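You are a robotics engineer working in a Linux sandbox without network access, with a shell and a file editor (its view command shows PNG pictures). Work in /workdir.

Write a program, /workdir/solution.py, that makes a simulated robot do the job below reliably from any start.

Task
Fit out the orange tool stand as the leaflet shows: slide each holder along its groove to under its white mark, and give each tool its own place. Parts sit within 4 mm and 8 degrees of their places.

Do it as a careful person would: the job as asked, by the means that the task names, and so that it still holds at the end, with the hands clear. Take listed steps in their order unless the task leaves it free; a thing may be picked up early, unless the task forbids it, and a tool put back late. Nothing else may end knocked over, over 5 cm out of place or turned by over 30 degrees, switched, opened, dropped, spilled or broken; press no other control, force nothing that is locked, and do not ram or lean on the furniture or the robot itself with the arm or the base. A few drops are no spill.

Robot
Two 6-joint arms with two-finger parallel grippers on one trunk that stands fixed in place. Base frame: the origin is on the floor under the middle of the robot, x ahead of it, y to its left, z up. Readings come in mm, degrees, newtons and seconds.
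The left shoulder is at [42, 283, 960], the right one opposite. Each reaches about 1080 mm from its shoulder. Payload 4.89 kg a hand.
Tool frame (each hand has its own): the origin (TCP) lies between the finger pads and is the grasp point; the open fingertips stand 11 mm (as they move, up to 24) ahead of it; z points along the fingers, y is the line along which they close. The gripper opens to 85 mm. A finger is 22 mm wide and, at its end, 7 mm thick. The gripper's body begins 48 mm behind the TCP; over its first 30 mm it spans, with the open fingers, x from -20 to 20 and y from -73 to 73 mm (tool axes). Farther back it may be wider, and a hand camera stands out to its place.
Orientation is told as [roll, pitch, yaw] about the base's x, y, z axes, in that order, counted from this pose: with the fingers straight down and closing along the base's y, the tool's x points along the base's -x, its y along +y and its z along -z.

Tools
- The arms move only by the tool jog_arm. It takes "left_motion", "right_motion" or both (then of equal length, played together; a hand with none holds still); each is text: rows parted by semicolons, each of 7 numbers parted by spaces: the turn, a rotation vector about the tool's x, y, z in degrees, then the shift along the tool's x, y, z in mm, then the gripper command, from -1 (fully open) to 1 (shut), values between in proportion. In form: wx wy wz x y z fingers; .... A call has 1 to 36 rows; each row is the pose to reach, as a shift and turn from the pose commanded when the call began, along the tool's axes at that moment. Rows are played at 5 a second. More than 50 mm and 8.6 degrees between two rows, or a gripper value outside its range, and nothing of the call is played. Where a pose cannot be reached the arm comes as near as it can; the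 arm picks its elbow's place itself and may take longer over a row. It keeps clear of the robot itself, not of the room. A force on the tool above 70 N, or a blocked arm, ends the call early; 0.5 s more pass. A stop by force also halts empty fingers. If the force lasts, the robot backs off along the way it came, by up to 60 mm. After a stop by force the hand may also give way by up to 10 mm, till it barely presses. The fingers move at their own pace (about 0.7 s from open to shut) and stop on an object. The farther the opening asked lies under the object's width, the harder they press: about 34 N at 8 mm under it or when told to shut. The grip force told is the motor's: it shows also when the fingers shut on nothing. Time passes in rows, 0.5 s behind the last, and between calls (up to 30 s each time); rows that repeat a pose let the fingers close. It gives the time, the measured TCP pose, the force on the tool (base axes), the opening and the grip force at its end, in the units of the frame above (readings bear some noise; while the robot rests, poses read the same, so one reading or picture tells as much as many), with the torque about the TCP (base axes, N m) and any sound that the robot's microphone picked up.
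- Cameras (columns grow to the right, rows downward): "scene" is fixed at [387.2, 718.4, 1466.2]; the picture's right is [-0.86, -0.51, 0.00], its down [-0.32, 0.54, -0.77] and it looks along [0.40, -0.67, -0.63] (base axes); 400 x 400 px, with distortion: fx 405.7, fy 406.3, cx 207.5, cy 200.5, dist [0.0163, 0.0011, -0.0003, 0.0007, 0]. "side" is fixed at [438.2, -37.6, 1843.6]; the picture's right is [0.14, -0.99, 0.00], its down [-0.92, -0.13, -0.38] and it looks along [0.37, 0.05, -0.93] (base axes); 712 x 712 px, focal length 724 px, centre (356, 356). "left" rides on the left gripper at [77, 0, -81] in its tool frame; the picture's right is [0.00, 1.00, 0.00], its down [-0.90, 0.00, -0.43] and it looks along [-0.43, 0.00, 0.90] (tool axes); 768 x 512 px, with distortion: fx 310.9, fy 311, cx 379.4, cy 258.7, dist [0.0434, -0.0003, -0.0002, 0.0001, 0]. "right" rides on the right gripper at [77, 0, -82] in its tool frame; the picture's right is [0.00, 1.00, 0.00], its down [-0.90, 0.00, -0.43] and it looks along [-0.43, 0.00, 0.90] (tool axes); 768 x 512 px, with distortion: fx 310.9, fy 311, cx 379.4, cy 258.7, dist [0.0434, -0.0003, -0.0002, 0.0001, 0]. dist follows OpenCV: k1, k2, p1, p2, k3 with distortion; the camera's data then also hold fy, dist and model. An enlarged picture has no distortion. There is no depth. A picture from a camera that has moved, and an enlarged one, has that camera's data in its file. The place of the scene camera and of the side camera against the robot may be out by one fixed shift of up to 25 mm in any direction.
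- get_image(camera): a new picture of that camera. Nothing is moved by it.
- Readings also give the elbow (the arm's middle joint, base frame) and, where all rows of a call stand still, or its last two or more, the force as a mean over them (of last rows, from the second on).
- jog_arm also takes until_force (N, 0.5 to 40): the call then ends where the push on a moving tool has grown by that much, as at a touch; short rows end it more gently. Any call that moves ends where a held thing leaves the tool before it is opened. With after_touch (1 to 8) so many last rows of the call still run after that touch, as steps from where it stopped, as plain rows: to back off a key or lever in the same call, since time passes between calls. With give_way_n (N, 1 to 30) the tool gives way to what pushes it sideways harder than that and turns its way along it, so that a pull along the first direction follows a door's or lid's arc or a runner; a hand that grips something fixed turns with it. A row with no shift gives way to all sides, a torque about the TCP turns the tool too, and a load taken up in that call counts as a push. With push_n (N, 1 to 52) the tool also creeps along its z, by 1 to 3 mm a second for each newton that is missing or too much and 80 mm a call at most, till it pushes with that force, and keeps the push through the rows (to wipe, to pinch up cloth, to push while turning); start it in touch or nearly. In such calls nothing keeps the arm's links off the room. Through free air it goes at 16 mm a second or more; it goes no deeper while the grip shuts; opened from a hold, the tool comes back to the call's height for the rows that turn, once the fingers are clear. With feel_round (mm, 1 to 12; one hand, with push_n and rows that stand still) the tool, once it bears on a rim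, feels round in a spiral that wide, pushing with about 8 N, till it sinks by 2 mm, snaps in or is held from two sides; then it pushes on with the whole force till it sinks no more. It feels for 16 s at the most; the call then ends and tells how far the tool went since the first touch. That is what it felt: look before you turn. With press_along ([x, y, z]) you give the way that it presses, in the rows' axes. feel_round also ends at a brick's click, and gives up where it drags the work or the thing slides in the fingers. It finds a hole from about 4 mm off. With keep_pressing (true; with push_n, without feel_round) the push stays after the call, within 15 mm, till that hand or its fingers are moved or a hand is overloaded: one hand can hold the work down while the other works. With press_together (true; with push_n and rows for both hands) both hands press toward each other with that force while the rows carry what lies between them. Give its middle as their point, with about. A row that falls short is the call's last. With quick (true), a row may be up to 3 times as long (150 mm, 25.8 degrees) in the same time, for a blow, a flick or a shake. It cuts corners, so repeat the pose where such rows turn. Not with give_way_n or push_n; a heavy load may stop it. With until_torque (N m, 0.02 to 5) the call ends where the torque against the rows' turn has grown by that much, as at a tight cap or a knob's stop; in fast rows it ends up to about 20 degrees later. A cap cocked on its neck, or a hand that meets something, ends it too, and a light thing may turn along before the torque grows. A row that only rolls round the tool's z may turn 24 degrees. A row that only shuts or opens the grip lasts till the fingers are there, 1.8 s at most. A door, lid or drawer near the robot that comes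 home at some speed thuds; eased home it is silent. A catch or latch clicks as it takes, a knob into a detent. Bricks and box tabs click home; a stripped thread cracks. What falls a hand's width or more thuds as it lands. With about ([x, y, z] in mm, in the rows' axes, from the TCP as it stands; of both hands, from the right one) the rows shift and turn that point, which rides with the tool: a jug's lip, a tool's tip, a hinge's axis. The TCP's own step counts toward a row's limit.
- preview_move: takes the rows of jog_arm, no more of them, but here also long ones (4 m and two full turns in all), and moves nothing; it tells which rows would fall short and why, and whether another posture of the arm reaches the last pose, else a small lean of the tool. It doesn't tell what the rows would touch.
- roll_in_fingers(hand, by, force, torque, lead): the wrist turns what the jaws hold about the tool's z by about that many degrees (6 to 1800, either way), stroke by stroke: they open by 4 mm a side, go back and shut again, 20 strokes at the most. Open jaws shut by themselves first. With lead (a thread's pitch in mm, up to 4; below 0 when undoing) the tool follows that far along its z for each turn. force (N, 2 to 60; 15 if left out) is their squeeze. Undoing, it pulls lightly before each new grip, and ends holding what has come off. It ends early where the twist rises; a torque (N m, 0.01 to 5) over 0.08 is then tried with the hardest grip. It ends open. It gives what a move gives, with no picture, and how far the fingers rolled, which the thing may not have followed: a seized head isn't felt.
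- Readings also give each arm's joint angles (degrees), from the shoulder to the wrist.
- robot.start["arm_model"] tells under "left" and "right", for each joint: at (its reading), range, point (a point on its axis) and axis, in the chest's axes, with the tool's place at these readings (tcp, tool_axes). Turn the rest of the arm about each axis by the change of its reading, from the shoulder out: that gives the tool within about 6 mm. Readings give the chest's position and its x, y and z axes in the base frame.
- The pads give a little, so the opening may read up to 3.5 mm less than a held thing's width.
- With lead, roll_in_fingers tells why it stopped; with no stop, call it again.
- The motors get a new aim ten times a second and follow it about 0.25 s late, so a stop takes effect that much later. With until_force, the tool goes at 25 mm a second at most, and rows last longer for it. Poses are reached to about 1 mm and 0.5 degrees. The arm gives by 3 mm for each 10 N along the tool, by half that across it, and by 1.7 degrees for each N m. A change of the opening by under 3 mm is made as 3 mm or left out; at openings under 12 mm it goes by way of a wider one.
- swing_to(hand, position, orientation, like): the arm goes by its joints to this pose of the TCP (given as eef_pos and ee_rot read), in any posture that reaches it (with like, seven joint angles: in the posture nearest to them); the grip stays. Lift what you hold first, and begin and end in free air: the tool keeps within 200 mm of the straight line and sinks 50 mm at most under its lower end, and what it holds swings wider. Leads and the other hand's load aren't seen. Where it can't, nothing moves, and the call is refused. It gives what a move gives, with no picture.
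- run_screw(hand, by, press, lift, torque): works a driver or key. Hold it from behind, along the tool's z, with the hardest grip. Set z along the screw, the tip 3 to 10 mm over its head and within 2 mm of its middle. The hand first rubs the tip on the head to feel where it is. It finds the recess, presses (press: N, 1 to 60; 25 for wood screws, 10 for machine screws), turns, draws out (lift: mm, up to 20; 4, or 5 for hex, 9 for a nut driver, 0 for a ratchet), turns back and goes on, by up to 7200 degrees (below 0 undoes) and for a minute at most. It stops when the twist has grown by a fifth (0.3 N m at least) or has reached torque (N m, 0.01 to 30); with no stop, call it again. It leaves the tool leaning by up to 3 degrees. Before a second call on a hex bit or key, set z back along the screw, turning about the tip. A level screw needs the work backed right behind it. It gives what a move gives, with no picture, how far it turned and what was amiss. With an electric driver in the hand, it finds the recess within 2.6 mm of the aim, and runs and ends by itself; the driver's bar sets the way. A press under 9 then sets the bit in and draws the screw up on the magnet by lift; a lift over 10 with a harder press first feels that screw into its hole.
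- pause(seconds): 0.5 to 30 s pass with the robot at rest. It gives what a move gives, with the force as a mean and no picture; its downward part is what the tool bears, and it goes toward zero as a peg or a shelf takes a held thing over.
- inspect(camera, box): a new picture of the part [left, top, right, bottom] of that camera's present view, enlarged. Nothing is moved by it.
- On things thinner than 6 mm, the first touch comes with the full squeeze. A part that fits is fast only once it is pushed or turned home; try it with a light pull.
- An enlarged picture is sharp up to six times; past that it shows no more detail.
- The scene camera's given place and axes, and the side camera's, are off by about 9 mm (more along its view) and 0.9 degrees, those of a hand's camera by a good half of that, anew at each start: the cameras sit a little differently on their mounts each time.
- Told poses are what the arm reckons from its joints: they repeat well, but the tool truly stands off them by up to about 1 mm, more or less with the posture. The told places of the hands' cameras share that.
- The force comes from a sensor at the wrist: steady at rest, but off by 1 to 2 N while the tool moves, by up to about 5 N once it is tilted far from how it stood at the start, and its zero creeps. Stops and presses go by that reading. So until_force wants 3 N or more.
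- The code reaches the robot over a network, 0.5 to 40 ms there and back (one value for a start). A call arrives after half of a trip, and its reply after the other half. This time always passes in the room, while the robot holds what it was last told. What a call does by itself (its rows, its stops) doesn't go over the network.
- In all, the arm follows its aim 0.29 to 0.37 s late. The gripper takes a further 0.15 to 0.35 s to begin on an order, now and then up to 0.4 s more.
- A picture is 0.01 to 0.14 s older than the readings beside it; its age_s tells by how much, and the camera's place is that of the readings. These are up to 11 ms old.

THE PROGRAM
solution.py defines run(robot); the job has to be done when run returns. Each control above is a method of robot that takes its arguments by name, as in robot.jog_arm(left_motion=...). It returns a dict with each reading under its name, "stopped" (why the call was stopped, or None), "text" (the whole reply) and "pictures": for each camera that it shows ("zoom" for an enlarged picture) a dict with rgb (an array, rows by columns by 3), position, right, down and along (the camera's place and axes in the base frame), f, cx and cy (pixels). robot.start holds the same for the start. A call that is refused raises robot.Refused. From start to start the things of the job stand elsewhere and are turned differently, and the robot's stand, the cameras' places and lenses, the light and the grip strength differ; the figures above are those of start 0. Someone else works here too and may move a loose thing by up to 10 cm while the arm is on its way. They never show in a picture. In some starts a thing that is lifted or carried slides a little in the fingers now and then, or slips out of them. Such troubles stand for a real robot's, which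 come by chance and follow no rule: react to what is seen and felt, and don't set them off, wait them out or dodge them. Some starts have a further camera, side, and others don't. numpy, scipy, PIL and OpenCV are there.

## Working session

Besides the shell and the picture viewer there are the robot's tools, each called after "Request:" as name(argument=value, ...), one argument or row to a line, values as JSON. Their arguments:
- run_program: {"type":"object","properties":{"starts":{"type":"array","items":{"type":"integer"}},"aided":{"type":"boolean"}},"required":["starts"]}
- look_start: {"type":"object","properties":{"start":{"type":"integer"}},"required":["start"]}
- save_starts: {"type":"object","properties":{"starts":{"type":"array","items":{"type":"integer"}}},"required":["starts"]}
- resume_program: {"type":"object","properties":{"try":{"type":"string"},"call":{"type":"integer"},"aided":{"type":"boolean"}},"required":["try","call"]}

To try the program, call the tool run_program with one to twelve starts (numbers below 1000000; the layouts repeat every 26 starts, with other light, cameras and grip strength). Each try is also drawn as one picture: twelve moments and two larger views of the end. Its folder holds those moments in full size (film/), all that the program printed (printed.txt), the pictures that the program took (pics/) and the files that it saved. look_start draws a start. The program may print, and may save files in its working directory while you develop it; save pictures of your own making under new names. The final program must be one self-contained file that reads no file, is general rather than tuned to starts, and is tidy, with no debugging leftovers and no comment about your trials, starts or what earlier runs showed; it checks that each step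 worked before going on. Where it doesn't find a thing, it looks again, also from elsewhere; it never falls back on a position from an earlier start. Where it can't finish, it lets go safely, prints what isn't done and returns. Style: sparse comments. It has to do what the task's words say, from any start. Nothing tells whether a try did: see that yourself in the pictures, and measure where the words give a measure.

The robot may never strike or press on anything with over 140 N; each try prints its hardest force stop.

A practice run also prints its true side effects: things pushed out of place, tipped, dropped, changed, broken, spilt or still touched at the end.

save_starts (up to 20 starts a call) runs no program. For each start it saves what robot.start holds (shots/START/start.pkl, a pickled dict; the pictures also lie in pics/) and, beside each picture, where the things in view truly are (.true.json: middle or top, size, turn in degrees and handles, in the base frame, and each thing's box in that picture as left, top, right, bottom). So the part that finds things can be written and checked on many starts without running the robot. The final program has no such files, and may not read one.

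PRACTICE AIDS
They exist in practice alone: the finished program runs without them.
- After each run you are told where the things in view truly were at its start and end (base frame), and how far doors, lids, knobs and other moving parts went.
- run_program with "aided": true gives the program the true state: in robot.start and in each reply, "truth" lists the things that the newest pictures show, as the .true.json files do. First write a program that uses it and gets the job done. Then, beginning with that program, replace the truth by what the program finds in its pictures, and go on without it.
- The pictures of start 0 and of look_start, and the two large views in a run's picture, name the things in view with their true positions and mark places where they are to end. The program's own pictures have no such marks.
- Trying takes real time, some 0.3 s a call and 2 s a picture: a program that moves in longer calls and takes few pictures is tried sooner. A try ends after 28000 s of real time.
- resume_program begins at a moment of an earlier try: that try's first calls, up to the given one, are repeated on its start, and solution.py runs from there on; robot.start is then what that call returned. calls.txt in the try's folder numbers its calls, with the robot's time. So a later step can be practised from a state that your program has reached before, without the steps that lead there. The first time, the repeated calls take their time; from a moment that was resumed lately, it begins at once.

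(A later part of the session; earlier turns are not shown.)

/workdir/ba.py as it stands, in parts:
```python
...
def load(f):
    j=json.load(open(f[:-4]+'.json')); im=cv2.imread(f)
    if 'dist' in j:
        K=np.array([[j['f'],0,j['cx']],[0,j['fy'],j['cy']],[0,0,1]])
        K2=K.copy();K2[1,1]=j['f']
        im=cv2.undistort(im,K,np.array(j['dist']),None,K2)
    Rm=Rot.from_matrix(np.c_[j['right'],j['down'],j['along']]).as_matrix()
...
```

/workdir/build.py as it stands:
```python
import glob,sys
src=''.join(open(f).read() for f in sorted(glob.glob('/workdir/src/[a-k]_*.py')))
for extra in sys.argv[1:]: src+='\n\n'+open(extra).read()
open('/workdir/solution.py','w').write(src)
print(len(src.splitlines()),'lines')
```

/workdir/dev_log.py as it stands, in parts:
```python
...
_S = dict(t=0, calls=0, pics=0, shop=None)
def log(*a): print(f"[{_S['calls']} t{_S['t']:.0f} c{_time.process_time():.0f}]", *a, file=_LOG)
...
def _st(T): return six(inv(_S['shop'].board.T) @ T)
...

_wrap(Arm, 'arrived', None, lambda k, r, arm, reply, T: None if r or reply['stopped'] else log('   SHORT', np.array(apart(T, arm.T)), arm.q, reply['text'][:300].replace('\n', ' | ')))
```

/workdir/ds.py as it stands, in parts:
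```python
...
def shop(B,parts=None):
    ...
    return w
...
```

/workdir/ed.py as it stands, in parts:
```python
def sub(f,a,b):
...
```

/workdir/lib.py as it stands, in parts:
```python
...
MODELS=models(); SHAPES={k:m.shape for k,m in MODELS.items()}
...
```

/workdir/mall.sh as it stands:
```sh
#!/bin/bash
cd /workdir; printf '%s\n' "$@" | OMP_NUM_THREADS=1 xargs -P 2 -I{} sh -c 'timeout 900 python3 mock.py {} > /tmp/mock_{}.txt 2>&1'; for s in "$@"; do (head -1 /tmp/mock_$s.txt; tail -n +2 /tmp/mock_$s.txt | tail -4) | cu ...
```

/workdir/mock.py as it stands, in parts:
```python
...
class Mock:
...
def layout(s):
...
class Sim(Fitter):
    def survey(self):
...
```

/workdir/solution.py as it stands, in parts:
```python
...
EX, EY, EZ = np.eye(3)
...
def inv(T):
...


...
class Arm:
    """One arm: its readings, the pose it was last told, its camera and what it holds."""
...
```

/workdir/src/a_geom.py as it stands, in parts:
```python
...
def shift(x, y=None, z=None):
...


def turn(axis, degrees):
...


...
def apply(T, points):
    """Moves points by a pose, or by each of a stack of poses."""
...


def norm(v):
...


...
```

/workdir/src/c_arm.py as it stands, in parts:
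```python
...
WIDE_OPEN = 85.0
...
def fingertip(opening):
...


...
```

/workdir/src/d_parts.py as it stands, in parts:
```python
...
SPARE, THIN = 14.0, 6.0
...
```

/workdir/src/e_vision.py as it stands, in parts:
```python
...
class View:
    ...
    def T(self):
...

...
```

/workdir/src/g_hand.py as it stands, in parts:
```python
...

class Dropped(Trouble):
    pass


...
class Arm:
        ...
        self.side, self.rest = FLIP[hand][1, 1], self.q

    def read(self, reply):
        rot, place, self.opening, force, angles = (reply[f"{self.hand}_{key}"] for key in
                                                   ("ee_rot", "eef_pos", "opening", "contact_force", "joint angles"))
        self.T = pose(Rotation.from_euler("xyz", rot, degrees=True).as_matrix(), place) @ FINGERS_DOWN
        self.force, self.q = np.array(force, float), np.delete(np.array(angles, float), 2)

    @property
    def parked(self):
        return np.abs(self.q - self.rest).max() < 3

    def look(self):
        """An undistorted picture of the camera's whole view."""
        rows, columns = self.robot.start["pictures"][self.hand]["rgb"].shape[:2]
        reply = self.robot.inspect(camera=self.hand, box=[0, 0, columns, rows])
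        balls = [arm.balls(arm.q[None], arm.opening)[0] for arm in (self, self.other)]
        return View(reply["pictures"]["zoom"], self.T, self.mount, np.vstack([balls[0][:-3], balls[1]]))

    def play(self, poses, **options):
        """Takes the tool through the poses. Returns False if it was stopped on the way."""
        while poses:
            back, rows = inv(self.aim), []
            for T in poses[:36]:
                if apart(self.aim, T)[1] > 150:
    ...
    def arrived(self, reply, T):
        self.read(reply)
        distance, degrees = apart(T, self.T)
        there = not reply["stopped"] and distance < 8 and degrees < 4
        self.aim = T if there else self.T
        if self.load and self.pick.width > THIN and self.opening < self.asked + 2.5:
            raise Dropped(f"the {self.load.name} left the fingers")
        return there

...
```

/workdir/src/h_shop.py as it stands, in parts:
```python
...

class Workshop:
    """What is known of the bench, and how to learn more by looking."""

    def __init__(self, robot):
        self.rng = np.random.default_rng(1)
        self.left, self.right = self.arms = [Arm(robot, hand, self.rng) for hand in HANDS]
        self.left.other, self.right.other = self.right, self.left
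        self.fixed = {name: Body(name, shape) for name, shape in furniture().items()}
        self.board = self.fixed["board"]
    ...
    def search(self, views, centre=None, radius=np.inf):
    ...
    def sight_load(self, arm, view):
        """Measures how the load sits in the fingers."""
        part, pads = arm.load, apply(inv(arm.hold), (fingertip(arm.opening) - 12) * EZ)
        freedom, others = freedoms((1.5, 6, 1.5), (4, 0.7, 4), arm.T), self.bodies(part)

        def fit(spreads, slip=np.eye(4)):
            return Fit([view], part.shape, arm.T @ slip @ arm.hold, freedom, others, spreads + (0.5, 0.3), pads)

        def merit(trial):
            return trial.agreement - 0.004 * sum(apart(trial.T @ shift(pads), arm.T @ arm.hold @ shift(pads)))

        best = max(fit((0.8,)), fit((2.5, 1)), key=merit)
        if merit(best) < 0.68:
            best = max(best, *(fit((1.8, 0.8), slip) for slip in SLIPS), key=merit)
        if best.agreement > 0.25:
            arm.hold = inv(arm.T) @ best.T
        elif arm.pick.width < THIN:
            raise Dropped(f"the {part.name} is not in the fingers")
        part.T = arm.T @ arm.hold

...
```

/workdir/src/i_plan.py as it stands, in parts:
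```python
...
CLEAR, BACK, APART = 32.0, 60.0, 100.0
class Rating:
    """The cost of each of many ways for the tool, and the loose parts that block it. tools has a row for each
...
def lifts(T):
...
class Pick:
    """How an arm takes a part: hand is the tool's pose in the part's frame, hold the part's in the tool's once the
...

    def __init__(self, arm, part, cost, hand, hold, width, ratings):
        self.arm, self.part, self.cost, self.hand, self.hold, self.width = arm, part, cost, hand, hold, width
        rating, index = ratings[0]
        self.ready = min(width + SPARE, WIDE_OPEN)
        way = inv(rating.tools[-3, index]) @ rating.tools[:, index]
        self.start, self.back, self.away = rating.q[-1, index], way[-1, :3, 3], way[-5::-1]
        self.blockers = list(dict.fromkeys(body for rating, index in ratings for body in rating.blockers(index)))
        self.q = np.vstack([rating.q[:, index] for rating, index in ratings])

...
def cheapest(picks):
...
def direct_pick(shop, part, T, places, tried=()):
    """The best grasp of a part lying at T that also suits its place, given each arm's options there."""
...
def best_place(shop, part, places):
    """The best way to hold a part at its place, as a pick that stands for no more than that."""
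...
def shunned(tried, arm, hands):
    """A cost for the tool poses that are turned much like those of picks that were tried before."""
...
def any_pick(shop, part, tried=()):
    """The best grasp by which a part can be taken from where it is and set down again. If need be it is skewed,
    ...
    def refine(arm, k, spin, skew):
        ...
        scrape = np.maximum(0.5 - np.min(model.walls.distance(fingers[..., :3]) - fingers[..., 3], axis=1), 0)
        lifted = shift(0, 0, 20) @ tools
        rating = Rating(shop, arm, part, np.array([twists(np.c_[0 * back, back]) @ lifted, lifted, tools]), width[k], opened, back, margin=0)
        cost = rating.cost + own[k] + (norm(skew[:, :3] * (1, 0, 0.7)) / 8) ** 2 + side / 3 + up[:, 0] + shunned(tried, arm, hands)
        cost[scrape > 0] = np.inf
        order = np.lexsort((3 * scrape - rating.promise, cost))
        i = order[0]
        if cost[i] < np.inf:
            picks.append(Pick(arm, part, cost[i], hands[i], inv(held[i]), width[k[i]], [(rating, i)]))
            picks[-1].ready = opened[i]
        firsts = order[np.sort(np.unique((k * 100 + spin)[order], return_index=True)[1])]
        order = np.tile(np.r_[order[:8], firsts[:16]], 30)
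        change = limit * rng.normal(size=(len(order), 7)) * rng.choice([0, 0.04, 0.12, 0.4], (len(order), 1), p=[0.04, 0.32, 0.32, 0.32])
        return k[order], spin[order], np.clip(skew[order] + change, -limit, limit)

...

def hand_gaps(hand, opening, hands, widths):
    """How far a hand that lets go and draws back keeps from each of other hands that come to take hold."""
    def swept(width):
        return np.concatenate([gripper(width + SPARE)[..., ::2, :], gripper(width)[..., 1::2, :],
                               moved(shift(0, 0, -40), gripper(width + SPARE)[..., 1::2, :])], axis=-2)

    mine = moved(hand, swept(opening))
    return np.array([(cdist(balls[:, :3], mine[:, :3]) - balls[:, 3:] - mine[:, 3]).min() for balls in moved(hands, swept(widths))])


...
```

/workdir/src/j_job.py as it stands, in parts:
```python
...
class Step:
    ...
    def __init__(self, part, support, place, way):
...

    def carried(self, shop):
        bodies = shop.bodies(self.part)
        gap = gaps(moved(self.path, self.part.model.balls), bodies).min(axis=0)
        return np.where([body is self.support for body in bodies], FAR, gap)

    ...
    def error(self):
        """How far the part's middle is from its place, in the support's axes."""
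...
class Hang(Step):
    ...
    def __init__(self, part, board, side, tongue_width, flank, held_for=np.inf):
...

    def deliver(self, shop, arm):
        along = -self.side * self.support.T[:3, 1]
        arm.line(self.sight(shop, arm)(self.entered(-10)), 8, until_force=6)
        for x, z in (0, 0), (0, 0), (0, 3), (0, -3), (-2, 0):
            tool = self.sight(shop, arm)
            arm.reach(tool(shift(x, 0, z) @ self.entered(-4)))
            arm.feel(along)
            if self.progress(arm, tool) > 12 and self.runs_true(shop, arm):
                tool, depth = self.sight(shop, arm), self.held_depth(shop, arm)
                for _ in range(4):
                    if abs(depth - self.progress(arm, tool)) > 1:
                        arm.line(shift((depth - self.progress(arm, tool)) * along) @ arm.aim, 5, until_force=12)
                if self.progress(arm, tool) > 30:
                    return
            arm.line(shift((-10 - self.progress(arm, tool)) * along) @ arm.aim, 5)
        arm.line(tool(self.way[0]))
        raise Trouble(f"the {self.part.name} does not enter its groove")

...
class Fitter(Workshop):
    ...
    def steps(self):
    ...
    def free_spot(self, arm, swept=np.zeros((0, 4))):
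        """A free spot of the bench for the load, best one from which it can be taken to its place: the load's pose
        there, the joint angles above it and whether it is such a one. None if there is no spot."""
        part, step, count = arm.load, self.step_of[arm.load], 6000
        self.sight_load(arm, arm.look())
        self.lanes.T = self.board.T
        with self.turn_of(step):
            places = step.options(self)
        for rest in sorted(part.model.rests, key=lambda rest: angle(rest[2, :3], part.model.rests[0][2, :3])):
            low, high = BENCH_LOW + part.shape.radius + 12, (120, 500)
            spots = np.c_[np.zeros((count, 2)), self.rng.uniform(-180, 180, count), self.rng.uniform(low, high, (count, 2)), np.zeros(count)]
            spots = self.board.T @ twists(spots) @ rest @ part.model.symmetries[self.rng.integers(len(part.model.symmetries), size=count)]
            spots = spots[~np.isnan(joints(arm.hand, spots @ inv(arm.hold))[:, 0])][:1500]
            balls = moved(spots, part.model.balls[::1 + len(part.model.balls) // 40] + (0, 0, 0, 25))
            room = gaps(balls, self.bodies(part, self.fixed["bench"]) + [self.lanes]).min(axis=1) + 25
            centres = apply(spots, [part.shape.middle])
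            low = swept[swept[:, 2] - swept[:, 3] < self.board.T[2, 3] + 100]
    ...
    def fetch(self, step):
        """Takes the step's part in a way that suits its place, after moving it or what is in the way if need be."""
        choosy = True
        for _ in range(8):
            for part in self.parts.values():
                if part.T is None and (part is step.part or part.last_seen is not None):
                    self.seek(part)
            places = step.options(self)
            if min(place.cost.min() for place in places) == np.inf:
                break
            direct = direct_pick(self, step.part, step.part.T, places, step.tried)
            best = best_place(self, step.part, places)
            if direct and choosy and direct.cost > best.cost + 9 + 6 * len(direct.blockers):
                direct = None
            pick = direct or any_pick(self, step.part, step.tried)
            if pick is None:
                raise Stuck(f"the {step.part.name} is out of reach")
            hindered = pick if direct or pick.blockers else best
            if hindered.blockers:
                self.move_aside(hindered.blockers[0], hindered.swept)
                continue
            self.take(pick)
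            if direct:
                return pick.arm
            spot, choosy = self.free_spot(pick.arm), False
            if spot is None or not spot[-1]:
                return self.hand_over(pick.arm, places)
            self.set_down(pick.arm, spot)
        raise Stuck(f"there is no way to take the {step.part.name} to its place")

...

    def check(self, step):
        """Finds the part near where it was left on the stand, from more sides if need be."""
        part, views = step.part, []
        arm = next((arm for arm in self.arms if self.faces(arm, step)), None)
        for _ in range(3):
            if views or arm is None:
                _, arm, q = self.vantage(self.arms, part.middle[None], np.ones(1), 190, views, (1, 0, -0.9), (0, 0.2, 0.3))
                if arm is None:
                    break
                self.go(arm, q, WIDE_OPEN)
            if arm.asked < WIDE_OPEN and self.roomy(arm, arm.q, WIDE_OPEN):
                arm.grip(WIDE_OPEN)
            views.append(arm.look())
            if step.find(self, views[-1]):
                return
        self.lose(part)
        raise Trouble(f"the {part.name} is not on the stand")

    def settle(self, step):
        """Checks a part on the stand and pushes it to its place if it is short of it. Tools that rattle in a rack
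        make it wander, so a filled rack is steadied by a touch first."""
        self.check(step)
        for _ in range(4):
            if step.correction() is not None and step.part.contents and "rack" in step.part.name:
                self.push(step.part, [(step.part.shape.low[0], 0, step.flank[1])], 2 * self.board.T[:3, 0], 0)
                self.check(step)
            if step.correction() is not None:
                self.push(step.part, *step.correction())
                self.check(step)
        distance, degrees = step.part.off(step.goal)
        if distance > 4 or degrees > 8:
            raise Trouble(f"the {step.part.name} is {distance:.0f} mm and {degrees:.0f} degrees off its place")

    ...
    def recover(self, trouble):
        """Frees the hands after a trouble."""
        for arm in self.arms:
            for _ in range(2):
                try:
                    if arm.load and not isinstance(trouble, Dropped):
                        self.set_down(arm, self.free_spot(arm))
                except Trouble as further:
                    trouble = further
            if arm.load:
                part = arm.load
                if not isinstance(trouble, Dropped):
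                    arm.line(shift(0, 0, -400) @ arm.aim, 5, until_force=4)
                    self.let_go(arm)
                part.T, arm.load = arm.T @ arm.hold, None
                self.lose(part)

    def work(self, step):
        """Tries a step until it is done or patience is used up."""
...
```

```bash
cd /workdir; cat t22.py; cat t32.py | head -80; cat t34.py; cat src/c_arm.py
```

```text
exec(open('/workdir/su.py').read())
ims=[]
for s in map(int,sys.argv[1:]):
    w=setup(s); im=topview(w.bodies(),w.B,None,0.62,f'{s} {six(w.B)[2:5].round()}')
    for side in (1,-1):
        p=apply(inv(w.B),(60,420*side,0)); c=(int((600-p[1])*.62),int((260-p[0])*.62)); cv2.circle(im,c,int(927*.62),(0,160,0) if side>0 else (200,0,200),1)
    ims.append(im)
    out=[]
    for n,p in w.parts.items():
        k=any_pick(w,p)
        if k is None or k.cost>8: out.append(f'{n} {apply(inv(w.B),p.middle).round()} {None if k is None else (k.arm.hand,round(k.cost),[b.name for b in k.blockers])}')
    print(s,out)
mont(ims,'/tmp/m.png',2)
exec(open('/workdir/su.py').read())
def landings(w,part,T0,radius=150,count=150000):
    model,rng=part.model,w.rng; grasps,width,own=model.grasps; out=[]
    for arm in w.arms:
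        k,spin=rng.integers(len(grasps),size=count),rng.integers(len(model.symmetries),size=count)
        off=np.c_[rng.uniform(-radius,radius,(count,2)),np.zeros(count)]
        T=np.tile(T0,(count,1,1)); T[:,:3,3]+=off; tools=T@model.symmetries[spin]@grasps[k]
        keep=np.flatnonzero((tools[:,2,2]<-.2)); keep=keep[reachable(arm.hand,tools[keep])][:6000]
        if not len(keep): continue
        t=tools[keep]; l=shift(0,0,20)@t
        r=Rating(w,arm,part,np.array([l@shift(0,0,-BACK),l,t]),width[k[keep]],width[k[keep]]+SPARE,BACK,margin=1)
        ok=r.cost<np.inf; out.append(np.c_[off[keep][ok,:2],(r.cost-6*r.blocked.sum(axis=1))[ok]])
    return np.vstack(out)
def strokes(w,part,pusher,tip,opening,count=40000):
    rng=w.rng; res=[]
    com=apply(part.T,np.average(part.model.balls[:,:3],axis=0,weights=part.model.balls[:,3]**2)); com[2]=w.B[2,3]+4
    for arm in w.arms:
        a=rng.uniform(0,2*np.pi,count); d=np.c_[np.cos(a),np.sin(a),0*a]
        T=np.tile(np.eye(4),(count,1,1)); T[:,:3,:3]=Rotation.random(count,random_state=rng).as_matrix()
        back=np.zeros(count)
        for _ in range(40): back+=2*(part.shape.distance(apply(inv(part.T),com-back[:,None]*d))<6)
        T[:,:3,3]=com-back[:,None]*d-T[:,:3,:3]@tip
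        keep=np.flatnonzero(T[:,2,2]<0); keep=keep[reachable(arm.hand,T[keep])][:5000]
        if not len(keep): continue
        T,d=T[keep],d[keep]; b=moved(T,np.vstack([pusher,gripper(opening)])); g=(part.shape.distance(apply(inv(part.T),b[...,:3]))-b[...,3]).min(axis=1)
        T,d=T[g>0],d[g>0]; E=T.copy(); E[:,:3,3]+=30*d
        carried=np.minimum(gaps(moved(T,pusher),w.bodies(part)),gaps(moved(E,pusher),w.bodies(part)))+2 if len(pusher) else FAR
        r=Rating(w,arm,part,np.array([shift(0,0,40)@T,T,E]),opening,opening,1,carried,margin=1)
        ok=r.cost<np.inf; res.append(d[ok]@w.B[:3,:3])
    d=np.vstack(res); return ''.join(str(min(9,c)) if c else '.' for c in np.bincount((np.degrees(np.arctan2(d[:,1],d[:,0]))%360//15).astype(int),minlength=24))
ims=[]
for s,name in ((5,'silver centre'),(9,'silver centre'),(15,'gold centre'),(20,'pocket'),(24,'walnut rack'),(1,'silver centre')):
    w=setup(s); part=w.parts[name]; t=time.time(); c=apply(inv(w.B),part.middle)
    im=topview(w.bodies(),w.B,None,1.6); px=lambda p:(int((600-p[1])*1.6),int((260-p[0])*1.6))
    for x,y,cost in landings(w,part,part.T): cv2.circle(im,px(apply(inv(w.B),part.middle+(x,y,0))),2,(0,160,0) if cost<4 else (0,160,255),-1)
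    x,y=px(c); im=cv2.copyMakeBorder(im,250,250,250,250,0)[y:y+500,x:x+500]; ims.append(im)
    print(s,name,f'{time.time()-t:.1f}','   +x    +y    -x    -y')
    print('  fingers         ',strokes(w,part,np.zeros((0,4)),(fingertip(0)+5)*EZ,0))
    tool=MODELS['blue tool']
    for ang in (0,30,-30,60,-60):
        hold=turn(EY,180+ang)@shift(0,0,-55); print('  tool',f'{ang:4d}','       ',strokes(w,part,moved(hold,tool.balls),apply(hold,(0,0,-83)),24.6))
mont(ims,'/tmp/m.png',3)
exec(open('/workdir/su.py').read())
for s,name in ((9,'silver centre'),(20,'pocket'),(24,'walnut rack'),(15,'gold centre'),(5,'silver centre'),(0,'walnut rack'),(0,'red tool'))[int(sys.argv[1])::2]:
    w=setup(s); part=w.parts[name]; part.model.grasps
    for _ in range(3):
        t=time.time(); p=any_pick(w,part)
        print(s,name,len(part.model.grasps[0]),f'{time.time()-t:.1f}s',p and (p.arm.hand,int(p.cost),float(p.width),round(p.ready),(inv(w.B)@part.T@p.hand)[:3,2].round(2).tolist(),six(p.hold@p.hand).round().tolist(),p.back.round().tolist(),[b.name for b in p.blockers]),flush=True)


# ---------------------------------------------------------------- the arms
# Joint angles are reckoned for the left arm; the right one is its mirror image.

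SHOULDER = np.array([60.0, 420.0, 960.0])
JOINT_LOW = np.array([-100.0, -60, 9, -60, -158, -172])
JOINT_HIGH = np.array([110.0, 108, 158, 268, 158, 172])
LEAST_BEND = 16.0
FLIP = {"left": np.eye(4), "right": np.diag([1.0, -1, 1, 1])}
FINGERS_DOWN = pose(np.diag([-1.0, 1, -1]))
CAMERA = shift(77, 0, -81) @ turn(EY, -25.45) @ turn(EZ, 90)
WIDE_OPEN = 85.0


def chain(q):
    """For rows of joint angles: elbow, forearm's end, wrist, the elbow's axis and the tool's pose."""
    q1, q2, q3, q4, q5, q6 = np.radians(q).T[..., None]
    u, v = np.cos(q1) * EX - np.sin(q1) * EY, np.sin(q1) * EX + np.cos(q1) * EY
    elbow = SHOULDER + 425 * (np.sin(q2) * u + np.cos(q2) * EZ)
    end = elbow + 392 * (np.sin(q2 + q3) * u + np.cos(q2 + q3) * EZ)
    a = q2 + q3 - q4
    w = np.cos(a) * u - np.sin(a) * EZ
    wrist = end - 134 * v + 100 * w
    z = -np.sin(q5) * (np.sin(a) * u + np.cos(a) * EZ) - np.cos(q5) * v
    x = np.sin(q6) * np.cross(z, w) - np.cos(q6) * w
    T = np.tile(np.eye(4), (len(q), 1, 1))
    T[:, :3] = np.stack([x, np.cross(z, x), z, wrist + 242 * z], axis=-1)
    return elbow, end, wrist, v, T


def tool_poses(hand, q):
    return FLIP[hand] @ chain(np.atleast_2d(q))[-1] @ FLIP[hand]


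def joints(hand, T, bend=1):
    """Joint angles for a stack of tool poses with the wrist bent the usual way (1) or the other (-1); NaN where there
    are none."""
    T = FLIP[hand] @ np.reshape(T, (-1, 4, 4)) @ FLIP[hand]
    x, z = T[:, :3, 0], T[:, :3, 2]
    wrist = T[:, :3, 3] - 242 * z - SHOULDER
    with np.errstate(invalid="ignore"):
        q1 = -np.arctan2(wrist[:, 1], wrist[:, 0]) - np.arcsin(134 / norm(wrist[:, :2]))
        u = np.c_[np.cos(q1), -np.sin(q1), 0 * q1]
        q5 = bend * np.arccos(np.sum(z * np.cross(u, EZ), axis=1))
        a = np.arctan2(-bend * np.sum(z * u, axis=1), -bend * z[:, 2])
        w = np.cos(a)[:, None] * u - np.sin(a)[:, None] * EZ
        q6 = np.arctan2(np.sum(x * np.cross(z, w), axis=1), -np.sum(x * w, axis=1))
        end = wrist - 100 * w
        out, up = np.sum(end * u, axis=1), end[:, 2]
        q3 = np.arccos((out ** 2 + up ** 2 - 425 ** 2 - 392 ** 2) / (2 * 425 * 392))
        q2 = np.arctan2(out, up) - np.arctan2(392 * np.sin(q3), 425 + 392 * np.cos(q3))
        q = np.degrees(np.c_[q1, q2, q3, (q2 + q3 - a + 1.2) % (2 * np.pi) - 1.2, q5, q6])
        q[~np.all((q >= JOINT_LOW) & (q <= JOINT_HIGH), axis=1) | (np.abs(q[:, 4]) < LEAST_BEND)] = np.nan
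    return q


def reachable(hand, T):
    return ~np.isnan(joints(hand, T)[:, 0]) | ~np.isnan(joints(hand, T, -1)[:, 0])


def strain(q):
    """Grows from 0 toward 1 as a joint nears its limit or the arm or its wrist stretches out."""
    room = np.minimum(q - JOINT_LOW, JOINT_HIGH - q) / (10, 8, 25, 10, 15, 6)
    return np.clip(1 - np.minimum(room.min(axis=-1), (np.abs(q[..., 4]) - LEAST_BEND) / 15), 0, 1)


def fingertip(opening):
    return np.sqrt(57.5 ** 2 - (opening / 2 - 5.7) ** 2) - 33


def gripper_balls(opening):
    """The gripper with its camera as rows of x, y, z and radius."""
    y, tip = opening / 2, fingertip(opening)
    outer, knuckle = (y + 19, tip - 51), (56 + 0.07 * opening, -64 - 0.27 * opening)
    links = [((y + 3.75, tip - 3.75), (y + 3.75, tip - 34), 7, (-7.3, -2.4, 2.4, 7.3), 3.75),
             ((y + 0.6, tip - 0.6), (y + 6.9, tip - 0.6), 2, (-10.4, 0, 10.4), 0.6),
             ((y + 9, tip - 12.5), outer, 6, (-6, 0, 6), 6.5),
             ((13.2, -77.5), (y + 7.5, tip - 44.5), 5, (-13, 0, 13), 6.5),
             (outer, knuckle, 4, (-4, 4), 9), (knuckle, (34, -86), 3, (0,), 12)]
    rows = [(x, side * b, c, r) for start, end, count, across, r in links
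            for b, c in np.linspace(start, end, count) for x in across for side in (-1, 1)]
    rows += [(0, b, -69, 20) for b in (-20, 0, 20)] + [(0, 0, c, 39) for c in (-108, -128, -150)]
    return np.array(rows + [(84, 0, -98, 24), (57, 0, -113, 22), (-44, 0, -105, 25)])


GRIPPER, FINGER_BALLS = np.array([gripper_balls(w) for w in np.arange(86.0)]), 104


def gripper(opening):
    return GRIPPER[np.clip(np.round(opening), 0, 85).astype(int)]


def moved(T, balls):
    """Balls moved by a pose or by each of a stack of poses."""
    centres = apply(T, balls[..., :3])
    return np.concatenate([centres, np.broadcast_to(balls[..., 3:], centres.shape[:-1] + (1,))], axis=-1)


def arm_balls(hand, q):
    """The links of the arm for rows of joint angles, from the shoulder out."""
    elbow, end, wrist, v, T = chain(q)
    z, knee = T[:, :3, 2], end - 134 * v
    links = [(SHOULDER - 138 * v, elbow - 138 * v, 7, 64), (elbow - 70 * v, elbow, 2, 62),
             (elbow - 7 * v, 1.04 * end - 0.04 * elbow - 7 * v, 11, 55), (end + 14 * v, knee, 5, 44),
             (1.22 * knee - 0.22 * wrist, wrist, 4, 44), (wrist - 22 * z, wrist + 68 * z, 4, 43)]
    centres = np.concatenate([np.linspace(a, b, n, axis=1) for a, b, n, _ in links], axis=1)
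    radii = np.concatenate([np.full(n, r) for _, _, n, r in links])
    return np.dstack([centres * np.diag(FLIP[hand])[:3], np.tile(radii, (len(q), 1))])


def ball_gaps(a, b):
    """The least gap between two sets of balls, for each of a stack of them."""
    return (norm(a[..., None, :3] - b[..., None, :, :3]) - a[..., None, 3] - b[..., None, :, 3]).min(axis=(-1, -2))


FAR = 30.0


class Body:
    """A shape and, once it has been seen, its pose in the base frame."""

    def __init__(self, name, shape, T=None):
        self.name, self.shape, self.T = name, shape, T


def gaps(balls, bodies):
    """For each of a stack of ball sets, its gap to each body, up to FAR."""
    result = np.full((len(balls), len(bodies)), FAR)
    if not balls.size:
        return result
    reach = balls[..., 3:] + FAR
    low, high = balls[..., :3] - reach, balls[..., :3] + reach
    lowest, highest = low.min(axis=1), high.max(axis=1)
    for k, body in enumerate(bodies):
        extent = apply(body.T, body.shape.extent)
        a, b = extent.min(0), extent.max(0)
        rows = np.flatnonzero(np.all((lowest < b) & (highest > a), axis=1))
        if len(rows):
            i, j = np.nonzero(low[rows, :, 2] < b[2])
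            i = rows[i]
            near = np.all((low[i, j] < b) & (high[i, j] > a), axis=1)
            i, j = i[near], j[near]
            np.minimum.at(result[:, k], i, body.shape.distance(apply(inv(body.T), balls[i, j, :3])) - balls[i, j, 3])
    return result
```

```bash
cd /workdir; time python3 t22.py 1 5 15 24
```

```text
1 ['silver centre [92. 55. 40.] None']
5 ['silver centre [ 35. 169.  40.] None']
15 ['gold centre [-78. 344.  37.] None']
24 ["gold centre [154. 204.  37.] ('right', 12, [])", 'walnut rack [ 68. 276.  26.] None']
real	3m9.050s
user	3m42.079s
sys	0m5.121s
```

View /tmp/m.png

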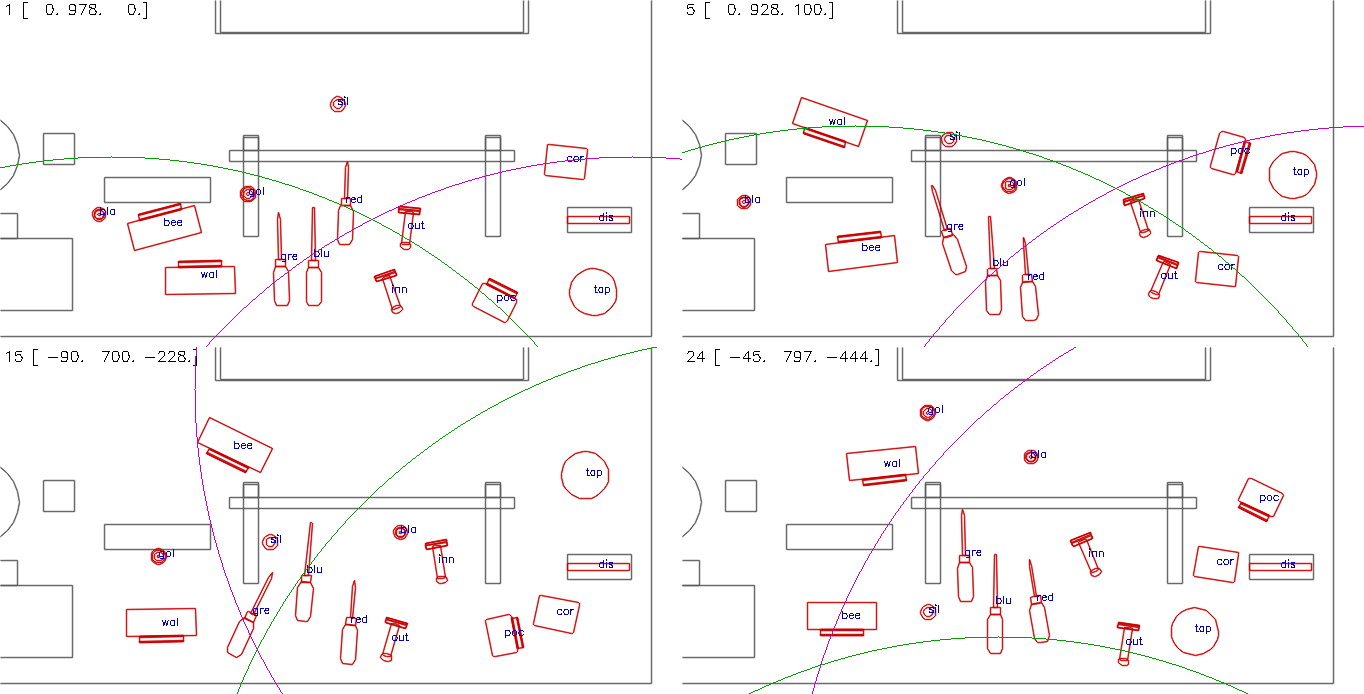

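```bash
cd /workdir; sed -i "s/for s,name in ((5,'silver centre'),(9,'silver centre'),(15,'gold centre'),(20,'pocket'),(24,'walnut rack'),(1,'silver centre')):/for s,name in ((15,'gold centre'),(24,'walnut rack')):/" t32.py; time python3 t32.py
```

```text
15 gold centre 3.8    +x    +y    -x    -y
  fingers          ........................
  tool    0         ...899999........2995...
  tool   30         ...499999.......13896...
  tool  -30         ...999999........4998...
  tool   60         ....12111.......1.1.....
  tool  -60         ....22..1.......11211...
24 walnut rack 5.0    +x    +y    -x    -y
  fingers          ........................
  tool    0         999994893321....29999999
  tool   30         9999832.3.11....18899999
  tool  -30         999995324211....18997967
  tool   60         618533.11........3743555
  tool  -60         8694332211......13499435
real	0m47.896s
user	1m0.286s
sys	0m1.907s
```

View /tmp/m.png

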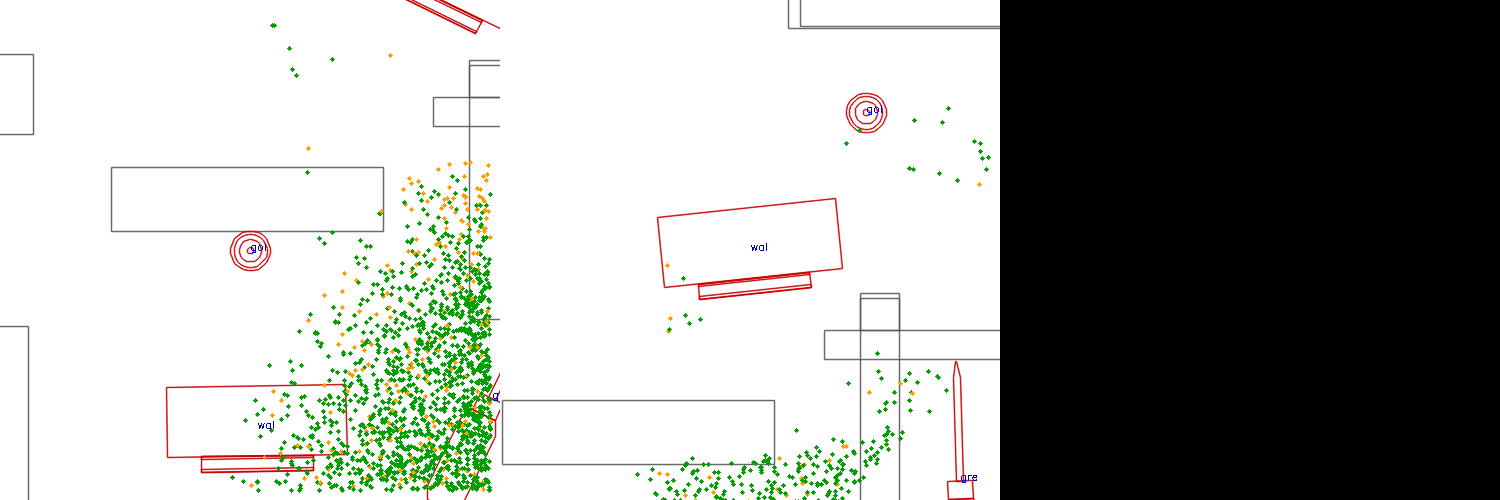

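```bash
cd /workdir; for r in runs/0[23]*; do [ -f $r/log.txt ] && awk -v r=${r#runs/} '/ take /{tk=$2; n=$5} /! arrived/{a=$0; getline; split($2,t,"t"); split(tk,u,"t"); printf "%s %s %s +%ds; ", r, n, $5, t[2]-u[2]} END{if(a) print ""}' $r/log.txt; done | sed 's/; [0-9]*_start[0-9]*/;/g'; for r in runs/03[23]*; do grep " hold " $r/log.txt | sed 's/\[ */[/g' | awk -v r=${r#runs/} '{gsub(/[][]/,""); m=0; for(i=5;i<=10;i++) if(($i>0?$i:-$i)>m) m=($i>0?$i:-$i); if(m>5) printf "%s:(%.0f %.0f %.0f|%.0f %.0f %.0f) ",$1,$5,$6,$7,$8,$9,$10} END{print r}'; done
```

```text
033_start17 pocket bring +18s; silver grasp +26s; 
033_start19 cork bring +22s; silver grasp +17s; silver grasp +21s; 
033_start23 cork grasp +19s; beech bring +22s; beech bring +22s; beech grasp +21s; 
112:(-6 2 -1|-2 -2 2) 032_start10
032_start11
032_start12
032_start6
032_start7
032_start8
033_start14
296:(7 4 -5|0 3 -2) 033_start16
395:(2 16 -0|-2 1 1) 033_start17
48:(0 6 1|-0 0 0) 81:(0 19 0|4 -0 14) 87:(0 -5 -0|4 0 2) 278:(-0 -6 -1|2 -0 -0) 033_start19
159:(0 7 -0|-1 0 1) 033_start21
319:(-0 -6 -0|-3 -1 8) 033_start22
118:(0 10 -1|-4 0 1) 399:(1 -7 -0|1 0 3) 033_start23
```

```bash
cd /workdir; for r in runs/0[123]*; do [ -f $r/log.txt ] && grep -H "! do .*\(left the\|not in the\)" $r/log.txt | sed 's/runs.//; s/.log.txt:\[/ /; s/ t[0-9]* c[0-9]*\] *! do the//; s/left the fingers//' | awk '{r=$1; $1=""; s=s $0 ";"} END{if(r) print r, s}'; done; grep -h "left the tool" runs/03[23]*/log.txt | sed 's/.*stopped in//' | cut -c1-30 | tr '\n' ' '
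```

```text
013_start0  262 black centre;
014_start0  329 inner peg;
014_start6  46 tape; 379 outer peg; 432 outer peg;
014_start8  297 inner peg;
015_start0  72 pocket; 413 tape;
015_start2  317 green tool; 352 red tool;
015_start3  247 green tool; 259 green tool; 400 disc;
015_start4  385 disc;
022_start13  226 beech rack;
032_start6  42 tape; 57 tape; 348 outer peg; 361 outer peg; 433 tape;
032_start8  197 silver centre;
033_start17  58 pocket; 118 silver centre;
033_start19  104 cork block; 235 silver centre; 252 silver centre;
033_start23  99 cork block; 243 beech rack; 257 beech rack; 271 beech rack;
 row 5 (right hand): the held   row 7 (right hand): the held   row 4 (right hand): the held   row 3 (left hand): the held t  row 19 (right hand): the held  row 4 (left hand): the held t  row 13 (right hand): the held  row 10 (right hand): the held  row 4 (left hand): the held t  row 4 (left hand): the held t  row 4 (right hand): the held   row 4 (left hand): the held t  row 6 (left hand): the held t  row 4 (left hand): the held t 
```

```bash
cd /workdir; cat > /tmp/e.py <<'EOF'
from ed import *
# hex roll
sub('h_shop.py','''        part, pads = arm.load, apply(inv(arm.hold), (fingertip(arm.opening) - 12) * EZ)
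''','''        part = arm.load
        if "tool" in part.name:
            arm.hold = rolled(arm.hold, arm.opening)
        pads = apply(inv(arm.hold), (fingertip(arm.opening) - 12) * EZ)
''')
sub('h_shop.py','''class Workshop:''','''def rolled(hold, opening):
    """The hold of a six-sided handle, on its corners or on its flats as the opening tells."""
    roll = np.degrees(np.arctan2(hold[1, 1], hold[1, 0])) + 30 * (opening > 23)
    return hold @ turn(EZ, roll % 60 - 30)


class Workshop:''')
sub('g_hand.py','''class Dropped(Trouble):
    pass
''','''class Dropped(Trouble):
    weight = 0.6
''')
# reseat
sub('j_job.py','''            direct = direct_pick(self, step.part, step.part.T, places, step.tried)
            best = best_place(self, step.part, places)
''','''            best = best_place(self, step.part, places)
            direct = best if step.amiss else direct_pick(self, step.part, step.part.T, places, step.tried)
''')
sub('j_job.py','''    def carried(self, shop):''','''    @property
    def amiss(self):
        """Whether the part stands near its place but is to be set anew."""
        return False

    def off(self, mm, degrees):
        return any(np.greater(self.part.off(self.goal), (mm, degrees)))

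    def carried(self, shop):''')
sub('j_job.py','''    def deliver(self, shop, arm):
        for along, across in''','''    @property
    def amiss(self):
        return self.off(3.3, 7) and not self.off(self.depth, 25)

    def deliver(self, shop, arm):
        for along, across in''')
sub('j_job.py','''    def check(self, step):
        """Finds the part near where it was left on the stand, from more sides if need be."""
        part, views = step.part, []
''','''    def check(self, step, anew=False):
        """Finds the part near where it was left on the stand, from more sides if need be."""
        part, views = step.part, []
''')
sub('j_job.py','''            if views or arm is None:''','''            if views or anew or arm is None:''')
sub('j_job.py','''        distance, degrees = step.part.off(step.goal)
        if distance > 4 or degrees > 8:
            raise''','''        if step.amiss or step.off(4, 8):
            self.check(step, anew=True)
        if step.amiss or step.off(4, 8):
            step.part.placed = not step.amiss
            distance, degrees = step.part.off(step.goal)
            raise''')
sub('j_job.py','''        for rest in sorted(part.model.rests, key=''','''        for rest in sorted(part.model.rests[bool(part.model.propped):], key=''')
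EOF
PYTHONPATH=. python3 /tmp/e.py; cat ed.py; python3 - <<'EOF'
exec(open('/workdir/lib.py').read())
for k,m in MODELS.items(): print(k,len(m.rests),[ (r[2,:3].round(2).tolist(),round(r[2,3])) for r in m.rests])
for a in (0,10,25,35,-20):
    h=turn(EZ,a)@np.eye(4)
    for o in (24.8,21.6):
        r=rolled(h,o); print(a,o,np.degrees(np.arctan2(r[1,1],r[1,0])).round(),end='; ')
EOF
```

```text
def sub(f,a,b):
    f='/workdir/src/'+f; s=open(f).read(); assert s.count(a)==1,(f,s.count(a),a[:80]); open(f,'w').write(s.replace(a,b))
def between(f,a,b,new):
    f='/workdir/src/'+f; s=open(f).read(); assert s.count(a)==1,(f,s.count(a),a); i=s.index(a); j=s.index(b,i+1) if b else len(s); open(f,'w').write(s[:i]+new+s[j:])
red tool 2 [([0.0, 1.0, 0.0], 11), ([-0.0, 0.0, -1.0], 74)]
green tool 2 [([0.0, 1.0, 0.0], 11), ([-0.0, 0.0, -1.0], 74)]
blue tool 2 [([0.0, 1.0, 0.0], 11), ([-0.0, 0.0, -1.0], 74)]
tape 2 [([0.0, 0.0, 1.0], 12), ([-1.0, 0.09, 0.0], 38)]
disc 3 [([1.0, 0.09, -0.0], 55), ([0.0, 0.0, 1.0], 6), ([-0.0, 0.0, -1.0], 6)]
gold centre 3 [([0.0, 0.0, 1.0], 0), ([-0.99, 0.13, 0.1], 6), ([-0.36, 0.15, -0.92], 69)]
walnut rack 6 [([0.0, 0.0, 1.0], 0), ([1.0, 0.0, 0.0], 46), ([0.0, 1.0, 0.0], 56), ([0.0, -1.0, 0.0], 56), ([0.42, 0.0, -0.91], 44), ([-0.98, 0.0, 0.22], 0)]
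pocket 10 [([0.0, 0.0, 1.0], 0), ([0.16, 0.78, -0.6], 50), ([-0.55, 0.83, 0.05], 23), ([0.16, -0.78, -0.6], 50), ([-0.55, -0.83, 0.05], 23), ([0.0, 1.0, 0.0], 31), ([0.37, 0.0, -0.93], 46), ([1.0, 0.0, 0.0], 44), ([-0.98, 0.0, 0.22], 0), ([0.0, -1.0, 0.0], 31)]
beech rack 6 [([0.0, 0.0, 1.0], 0), ([1.0, 0.0, 0.0], 46), ([0.0, 1.0, 0.0], 56), ([0.0, -1.0, 0.0], 56), ([0.5, 0.0, -0.87], 42), ([-0.98, 0.0, 0.22], 0)]
cork block 4 [([1.0, 0.0, 0.0], 14), ([0.0, 0.0, 1.0], 33), ([0.0, -1.0, 0.0], 25), ([0.0, -0.57, 0.82], 40)]
black centre 2 [([0.0, 0.0, 1.0], 0), ([0.99, 0.13, 0.0], 11)]
silver centre 2 [([0.0, 0.0, 1.0], 0), ([0.79, 0.61, 0.0], 12)]
peg 7 [([0.1, 0.0, 1.0], 0), ([0.15, 0.99, 0.0], 17), ([0.15, -0.99, 0.0], 17), ([0.41, 0.0, -0.91], 45), ([0.44, -0.55, -0.71], 43), ([0.44, 0.55, -0.71], 43), ([-0.98, 0.0, 0.22], 0)]
0 24.8 120.0; 0 21.6 90.0; 10 24.8 60.0; 10 21.6 90.0; 25 24.8 60.0; 25 21.6 90.0; 35 24.8 60.0; 35 21.6 30.0; -20 24.8 120.0; -20 21.6 90.0; 
```

```bash
cd /workdir; python3 - <<'EOF'
import re,glob,collections,numpy as np
D=collections.defaultdict(list)
for f in sorted(glob.glob('runs/03[23]*/log.txt')):
    for l in open(f):
        m=re.search(r'check (.*?) \[(.*?)\] \[(.*?)\] (.*)',l)
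        if m: D[m[1]].append((np.array(m[3].split(),float),np.array(m[2].split(),float),f[5:16],m[4]))
for k,v in D.items():
    if 'rack' in k or 'peg' in k: continue
    a=np.array([x[0] for x in v]); print(k,len(v),np.percentile(a,[50,90,100],axis=0).T.round(1).tolist(),[(x[2],x[1].tolist(),x[0][1],x[3]) for x in v if x[0][0]>2.9 or x[0][1]>6.5][:4] if k not in('disc','pocket') else '')
EOF
```

```text
pocket 26 [[0.5, 0.9, 1.0], [0.0, 0.0, 0.0]] 
cork block 24 [[1.4, 2.7, 2.9], [2.1, 2.5, 6.7]] [('032_start6/', [2.78, 0.54, 0.64], np.float64(2.03), '0.86/102'), ('033_start16', [-1.39, -0.32, 1.7], np.float64(6.67), '0.62/86')]
gold centre 26 [[1.0, 1.2, 2.5], [0.5, 1.1, 1.2]] []
black centre 24 [[1.0, 2.8, 3.6], [0.3, 0.5, 2.4]] [('032_start6/', [-0.24, 0.6, 3.05], np.float64(0.35), '0.75/78'), ('033_start22', [0.52, 0.26, 3.54], np.float64(0.55), '0.77/79')]
silver centre 24 [[1.2, 2.0, 2.0], [0.7, 1.2, 2.1]] []
blue tool 26 [[1.1, 1.6, 2.4], [0.3, 1.0, 1.8]] []
green tool 26 [[1.4, 3.3, 4.3], [0.6, 1.7, 2.0]] [('032_start12', [-0.59, 0.37, 3.2], np.float64(0.48), '0.79/82'), ('032_start7/', [-0.98, 0.24, 3.23], np.float64(0.6), '0.75/72'), ('032_start7/', [-1.12, 0.01, 2.91], np.float64(1.64), '0.66/95'), ('033_start16', [-0.52, 0.06, 4.23], np.float64(0.75), '0.77/76')]
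red tool 26 [[1.8, 2.6, 3.3], [1.1, 1.8, 2.9]] [('033_start19', [-1.01, -0.03, 3.12], np.float64(0.63), '0.78/78')]
tape 32 [[2.0, 2.8, 3.5], [0.8, 1.4, 2.0]] [('032_start8/', [-1.97, -2.27, -1.79], np.float64(0.66), '0.74/134'), ('033_start17', [-2.0, -1.7, -1.44], np.float64(0.36), '0.74/128'), ('033_start21', [-2.78, -0.8, -0.89], np.float64(1.19), '0.76/132')]
disc 36 [[1.1, 30.1, 30.6], [0.5, 1.0, 1.4]] 
```

```bash
cd /workdir; cat > /tmp/e.py <<'EOF'
from ed import *
sub('j_job.py','''        return any(np.greater(self.part.off(self.goal), (mm, degrees)))
''','''        """Whether the part is off its place by more than that. Its height counts less, as pictures show it less well."""
        return norm(self.error() * (1, 1, 0.6)) > mm or self.part.off(self.goal)[1] > degrees
''')
sub('i_plan.py','''def hand_gaps(''','''def pick_by_hole(shop, disc, tried):
    """A disc that lies flat is too wide for the fingers, so one of them goes into its hole."""
    if abs(disc.T[2, 2]) < 0.95:
        return None
    width, ready, picks = 43, 50, []
    down = shift(0, 0, -3.5 * np.sign(disc.T[2, 2])) @ turn(EX, 180 * (disc.T[2, 2] > 0))
    hands = np.array([S @ shift(0, 28.5, 0) @ down @ turn(EZ, spin) @ turn(EY, tilt) @ shift(0, 0, -fingertip(width))
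                      for S in disc.model.symmetries for spin in (0, 180) for tilt in (-4, 0, 4)])
    for arm in shop.arms:
        rating = Rating(shop, arm, disc, lifts(disc.T)[:, None] @ hands, width, ready, BACK)
        cost = rating.cost + shunned(tried, arm, hands)
        i = np.argmin(cost)
        if cost[i] < np.inf:
            picks.append(Pick(arm, disc, cost[i], hands[i], inv(hands[i]), width, [(rating, i)], ready))
    return cheapest(picks)


def hand_gaps(''')
sub('i_plan.py','''    def __init__(self, arm, part, cost, hand, hold, width, ratings):''','''    def __init__(self, arm, part, cost, hand, hold, width, ratings, ready=None):''')
sub('i_plan.py','''        self.ready = min(width + SPARE, WIDE_OPEN)''','''        self.ready = ready or min(width + SPARE, WIDE_OPEN)''')
sub('i_plan.py','''[(rating, i)]))
            picks[-1].ready = opened[i]
''','''[(rating, i)], opened[i]))
''')
sub('j_job.py','''            pick = direct or any_pick(self, step.part, step.tried)
''','''            pick = direct or pick_by_hole(self, step.part, step.tried) or any_pick(self, step.part, step.tried)
''')
sub('i_plan.py','''    if abs(disc.T[2, 2]) < 0.95:''','''    if disc.name != "disc" or abs(disc.T[2, 2]) < 0.95:''')
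EOF
PYTHONPATH=. python3 /tmp/e.py; cat > t46.py <<'EOF'
exec(open('/workdir/mock.py').read().split("if __"+"name__")[0])
for s,xy,flip in ((0,(-150,-250),1),(2,(-60,-120),2),(18,(-200,-380),1),(25,(-120,-200),1)):
    B,P=layout(s); r=Mock(s); w=Sim(r); w.robot=r; w.B,w.P,w.out=B,P,[]; w.survey()
    for st in w.steps[:-1]: st.part.T,st.part.placed=st.goal,True
    d=w.parts['disc']; d.T=B@shift(*xy,0)@d.model.rests[flip]; t=time.time()
    w.work(w.steps[-1]); print(s,f'{time.time()-t:.0f}s',w.out,w.steps[-1].trouble,r.bad)
EOF
python3 t46.py
```

```text
0 16s ['disc:r1', 'H:l14', 'push'] None []
2 46s ['?disc is out of reach?', '?disc is out of reach?'] the disc is out of reach []
18 41s ['disc:l1', 'H:r13', 'push'] None []
25 36s ['?disc is out of reach?', '?disc is out of reach?'] the disc is out of reach []
```

```bash
cd /workdir; sed -i "s/^_wrap(Arm, 'arrived', None, lambda k, r, arm, reply, T: None if r or reply\['stopped'\] else/_wrap(Arm, 'arrived', None, lambda k, r, arm, reply, T: None if r or reply['stopped'] or 'first touch' in reply['text'] or 'felt' in reply['text'] or apart(T, arm.T)[1] < 2 else/" dev_log.py; cat > dev_fault.py <<'EOF'
_F = dict(left=None, rng=None, done=set())
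def _arm_fault(k, r, w, pick): pass
_grip, _play = Arm.grip, Arm.play
def _play_f(arm, poses, **o):
    w = _S['shop']
    if _F['rng'] is None: _F['rng'] = np.random.default_rng(int(abs(w.left.robot.start['left_eef_pos'][0]) * 10))
    if arm.load is None: _F['left'] = None
    elif _F['left'] is None:
        p = 0.9 if arm.load.name == 'disc' else 0.3
        _F['left'] = int(_F['rng'].integers(5, 32)) if _F['rng'].random() < p and arm.load.name not in _F['done'] else 10 ** 6
    if arm.load is not None and not o:
        if _F['left'] < len(poses):
            k, asked, part = max(_F['left'], 1), arm.asked, arm.load
            _F['left'] = 10 ** 6; _F['done'].add(part.name)
            _play(arm, poses[:k])
            log('  FAULT', part.name, _st(arm.T @ arm.hold)[3:])
            arm.load, arm.asked = None, min(arm.opening + 8, 85)
            _play(arm, [arm.aim] * 3)
            arm.load, arm.asked = part, asked
            return _play(arm, [arm.aim] * 3) and _play(arm, poses[k:])
        _F['left'] -= len(poses)
    return _play(arm, poses, **o)
Arm.play = _play_f
EOF
python3 build.py dev_log.py; ./mall.sh 0 18
```

```text
2369 lines
0 64s sim509 calls250 cork:r1 >[ 105 -394] outer:r3 >[   2 -398] pocket:r3 cork:r2 walnut:l2 push gold:l2 black:l5 silver:l4 beech:l1 >[-175  353] beech:l2 push blue:l2 green:l4 red:l4 inner:r5 outer:r4 tape:r2 disc:r2 push  LEFT []
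18 114s sim547 calls266 cork:r1 >[-218 -217] pocket:l5 cork:l2 walnut:l1 H:r36 H:l15 f push gold:l2 black:l1 >[-229  341] black:l5 silver:l4 beech:l1 H:r34 H:l13 blue:l2 green:l4 red:l4 inner:l4 outer:l4 tape:l2 disc:l2 push  LEFT []
```

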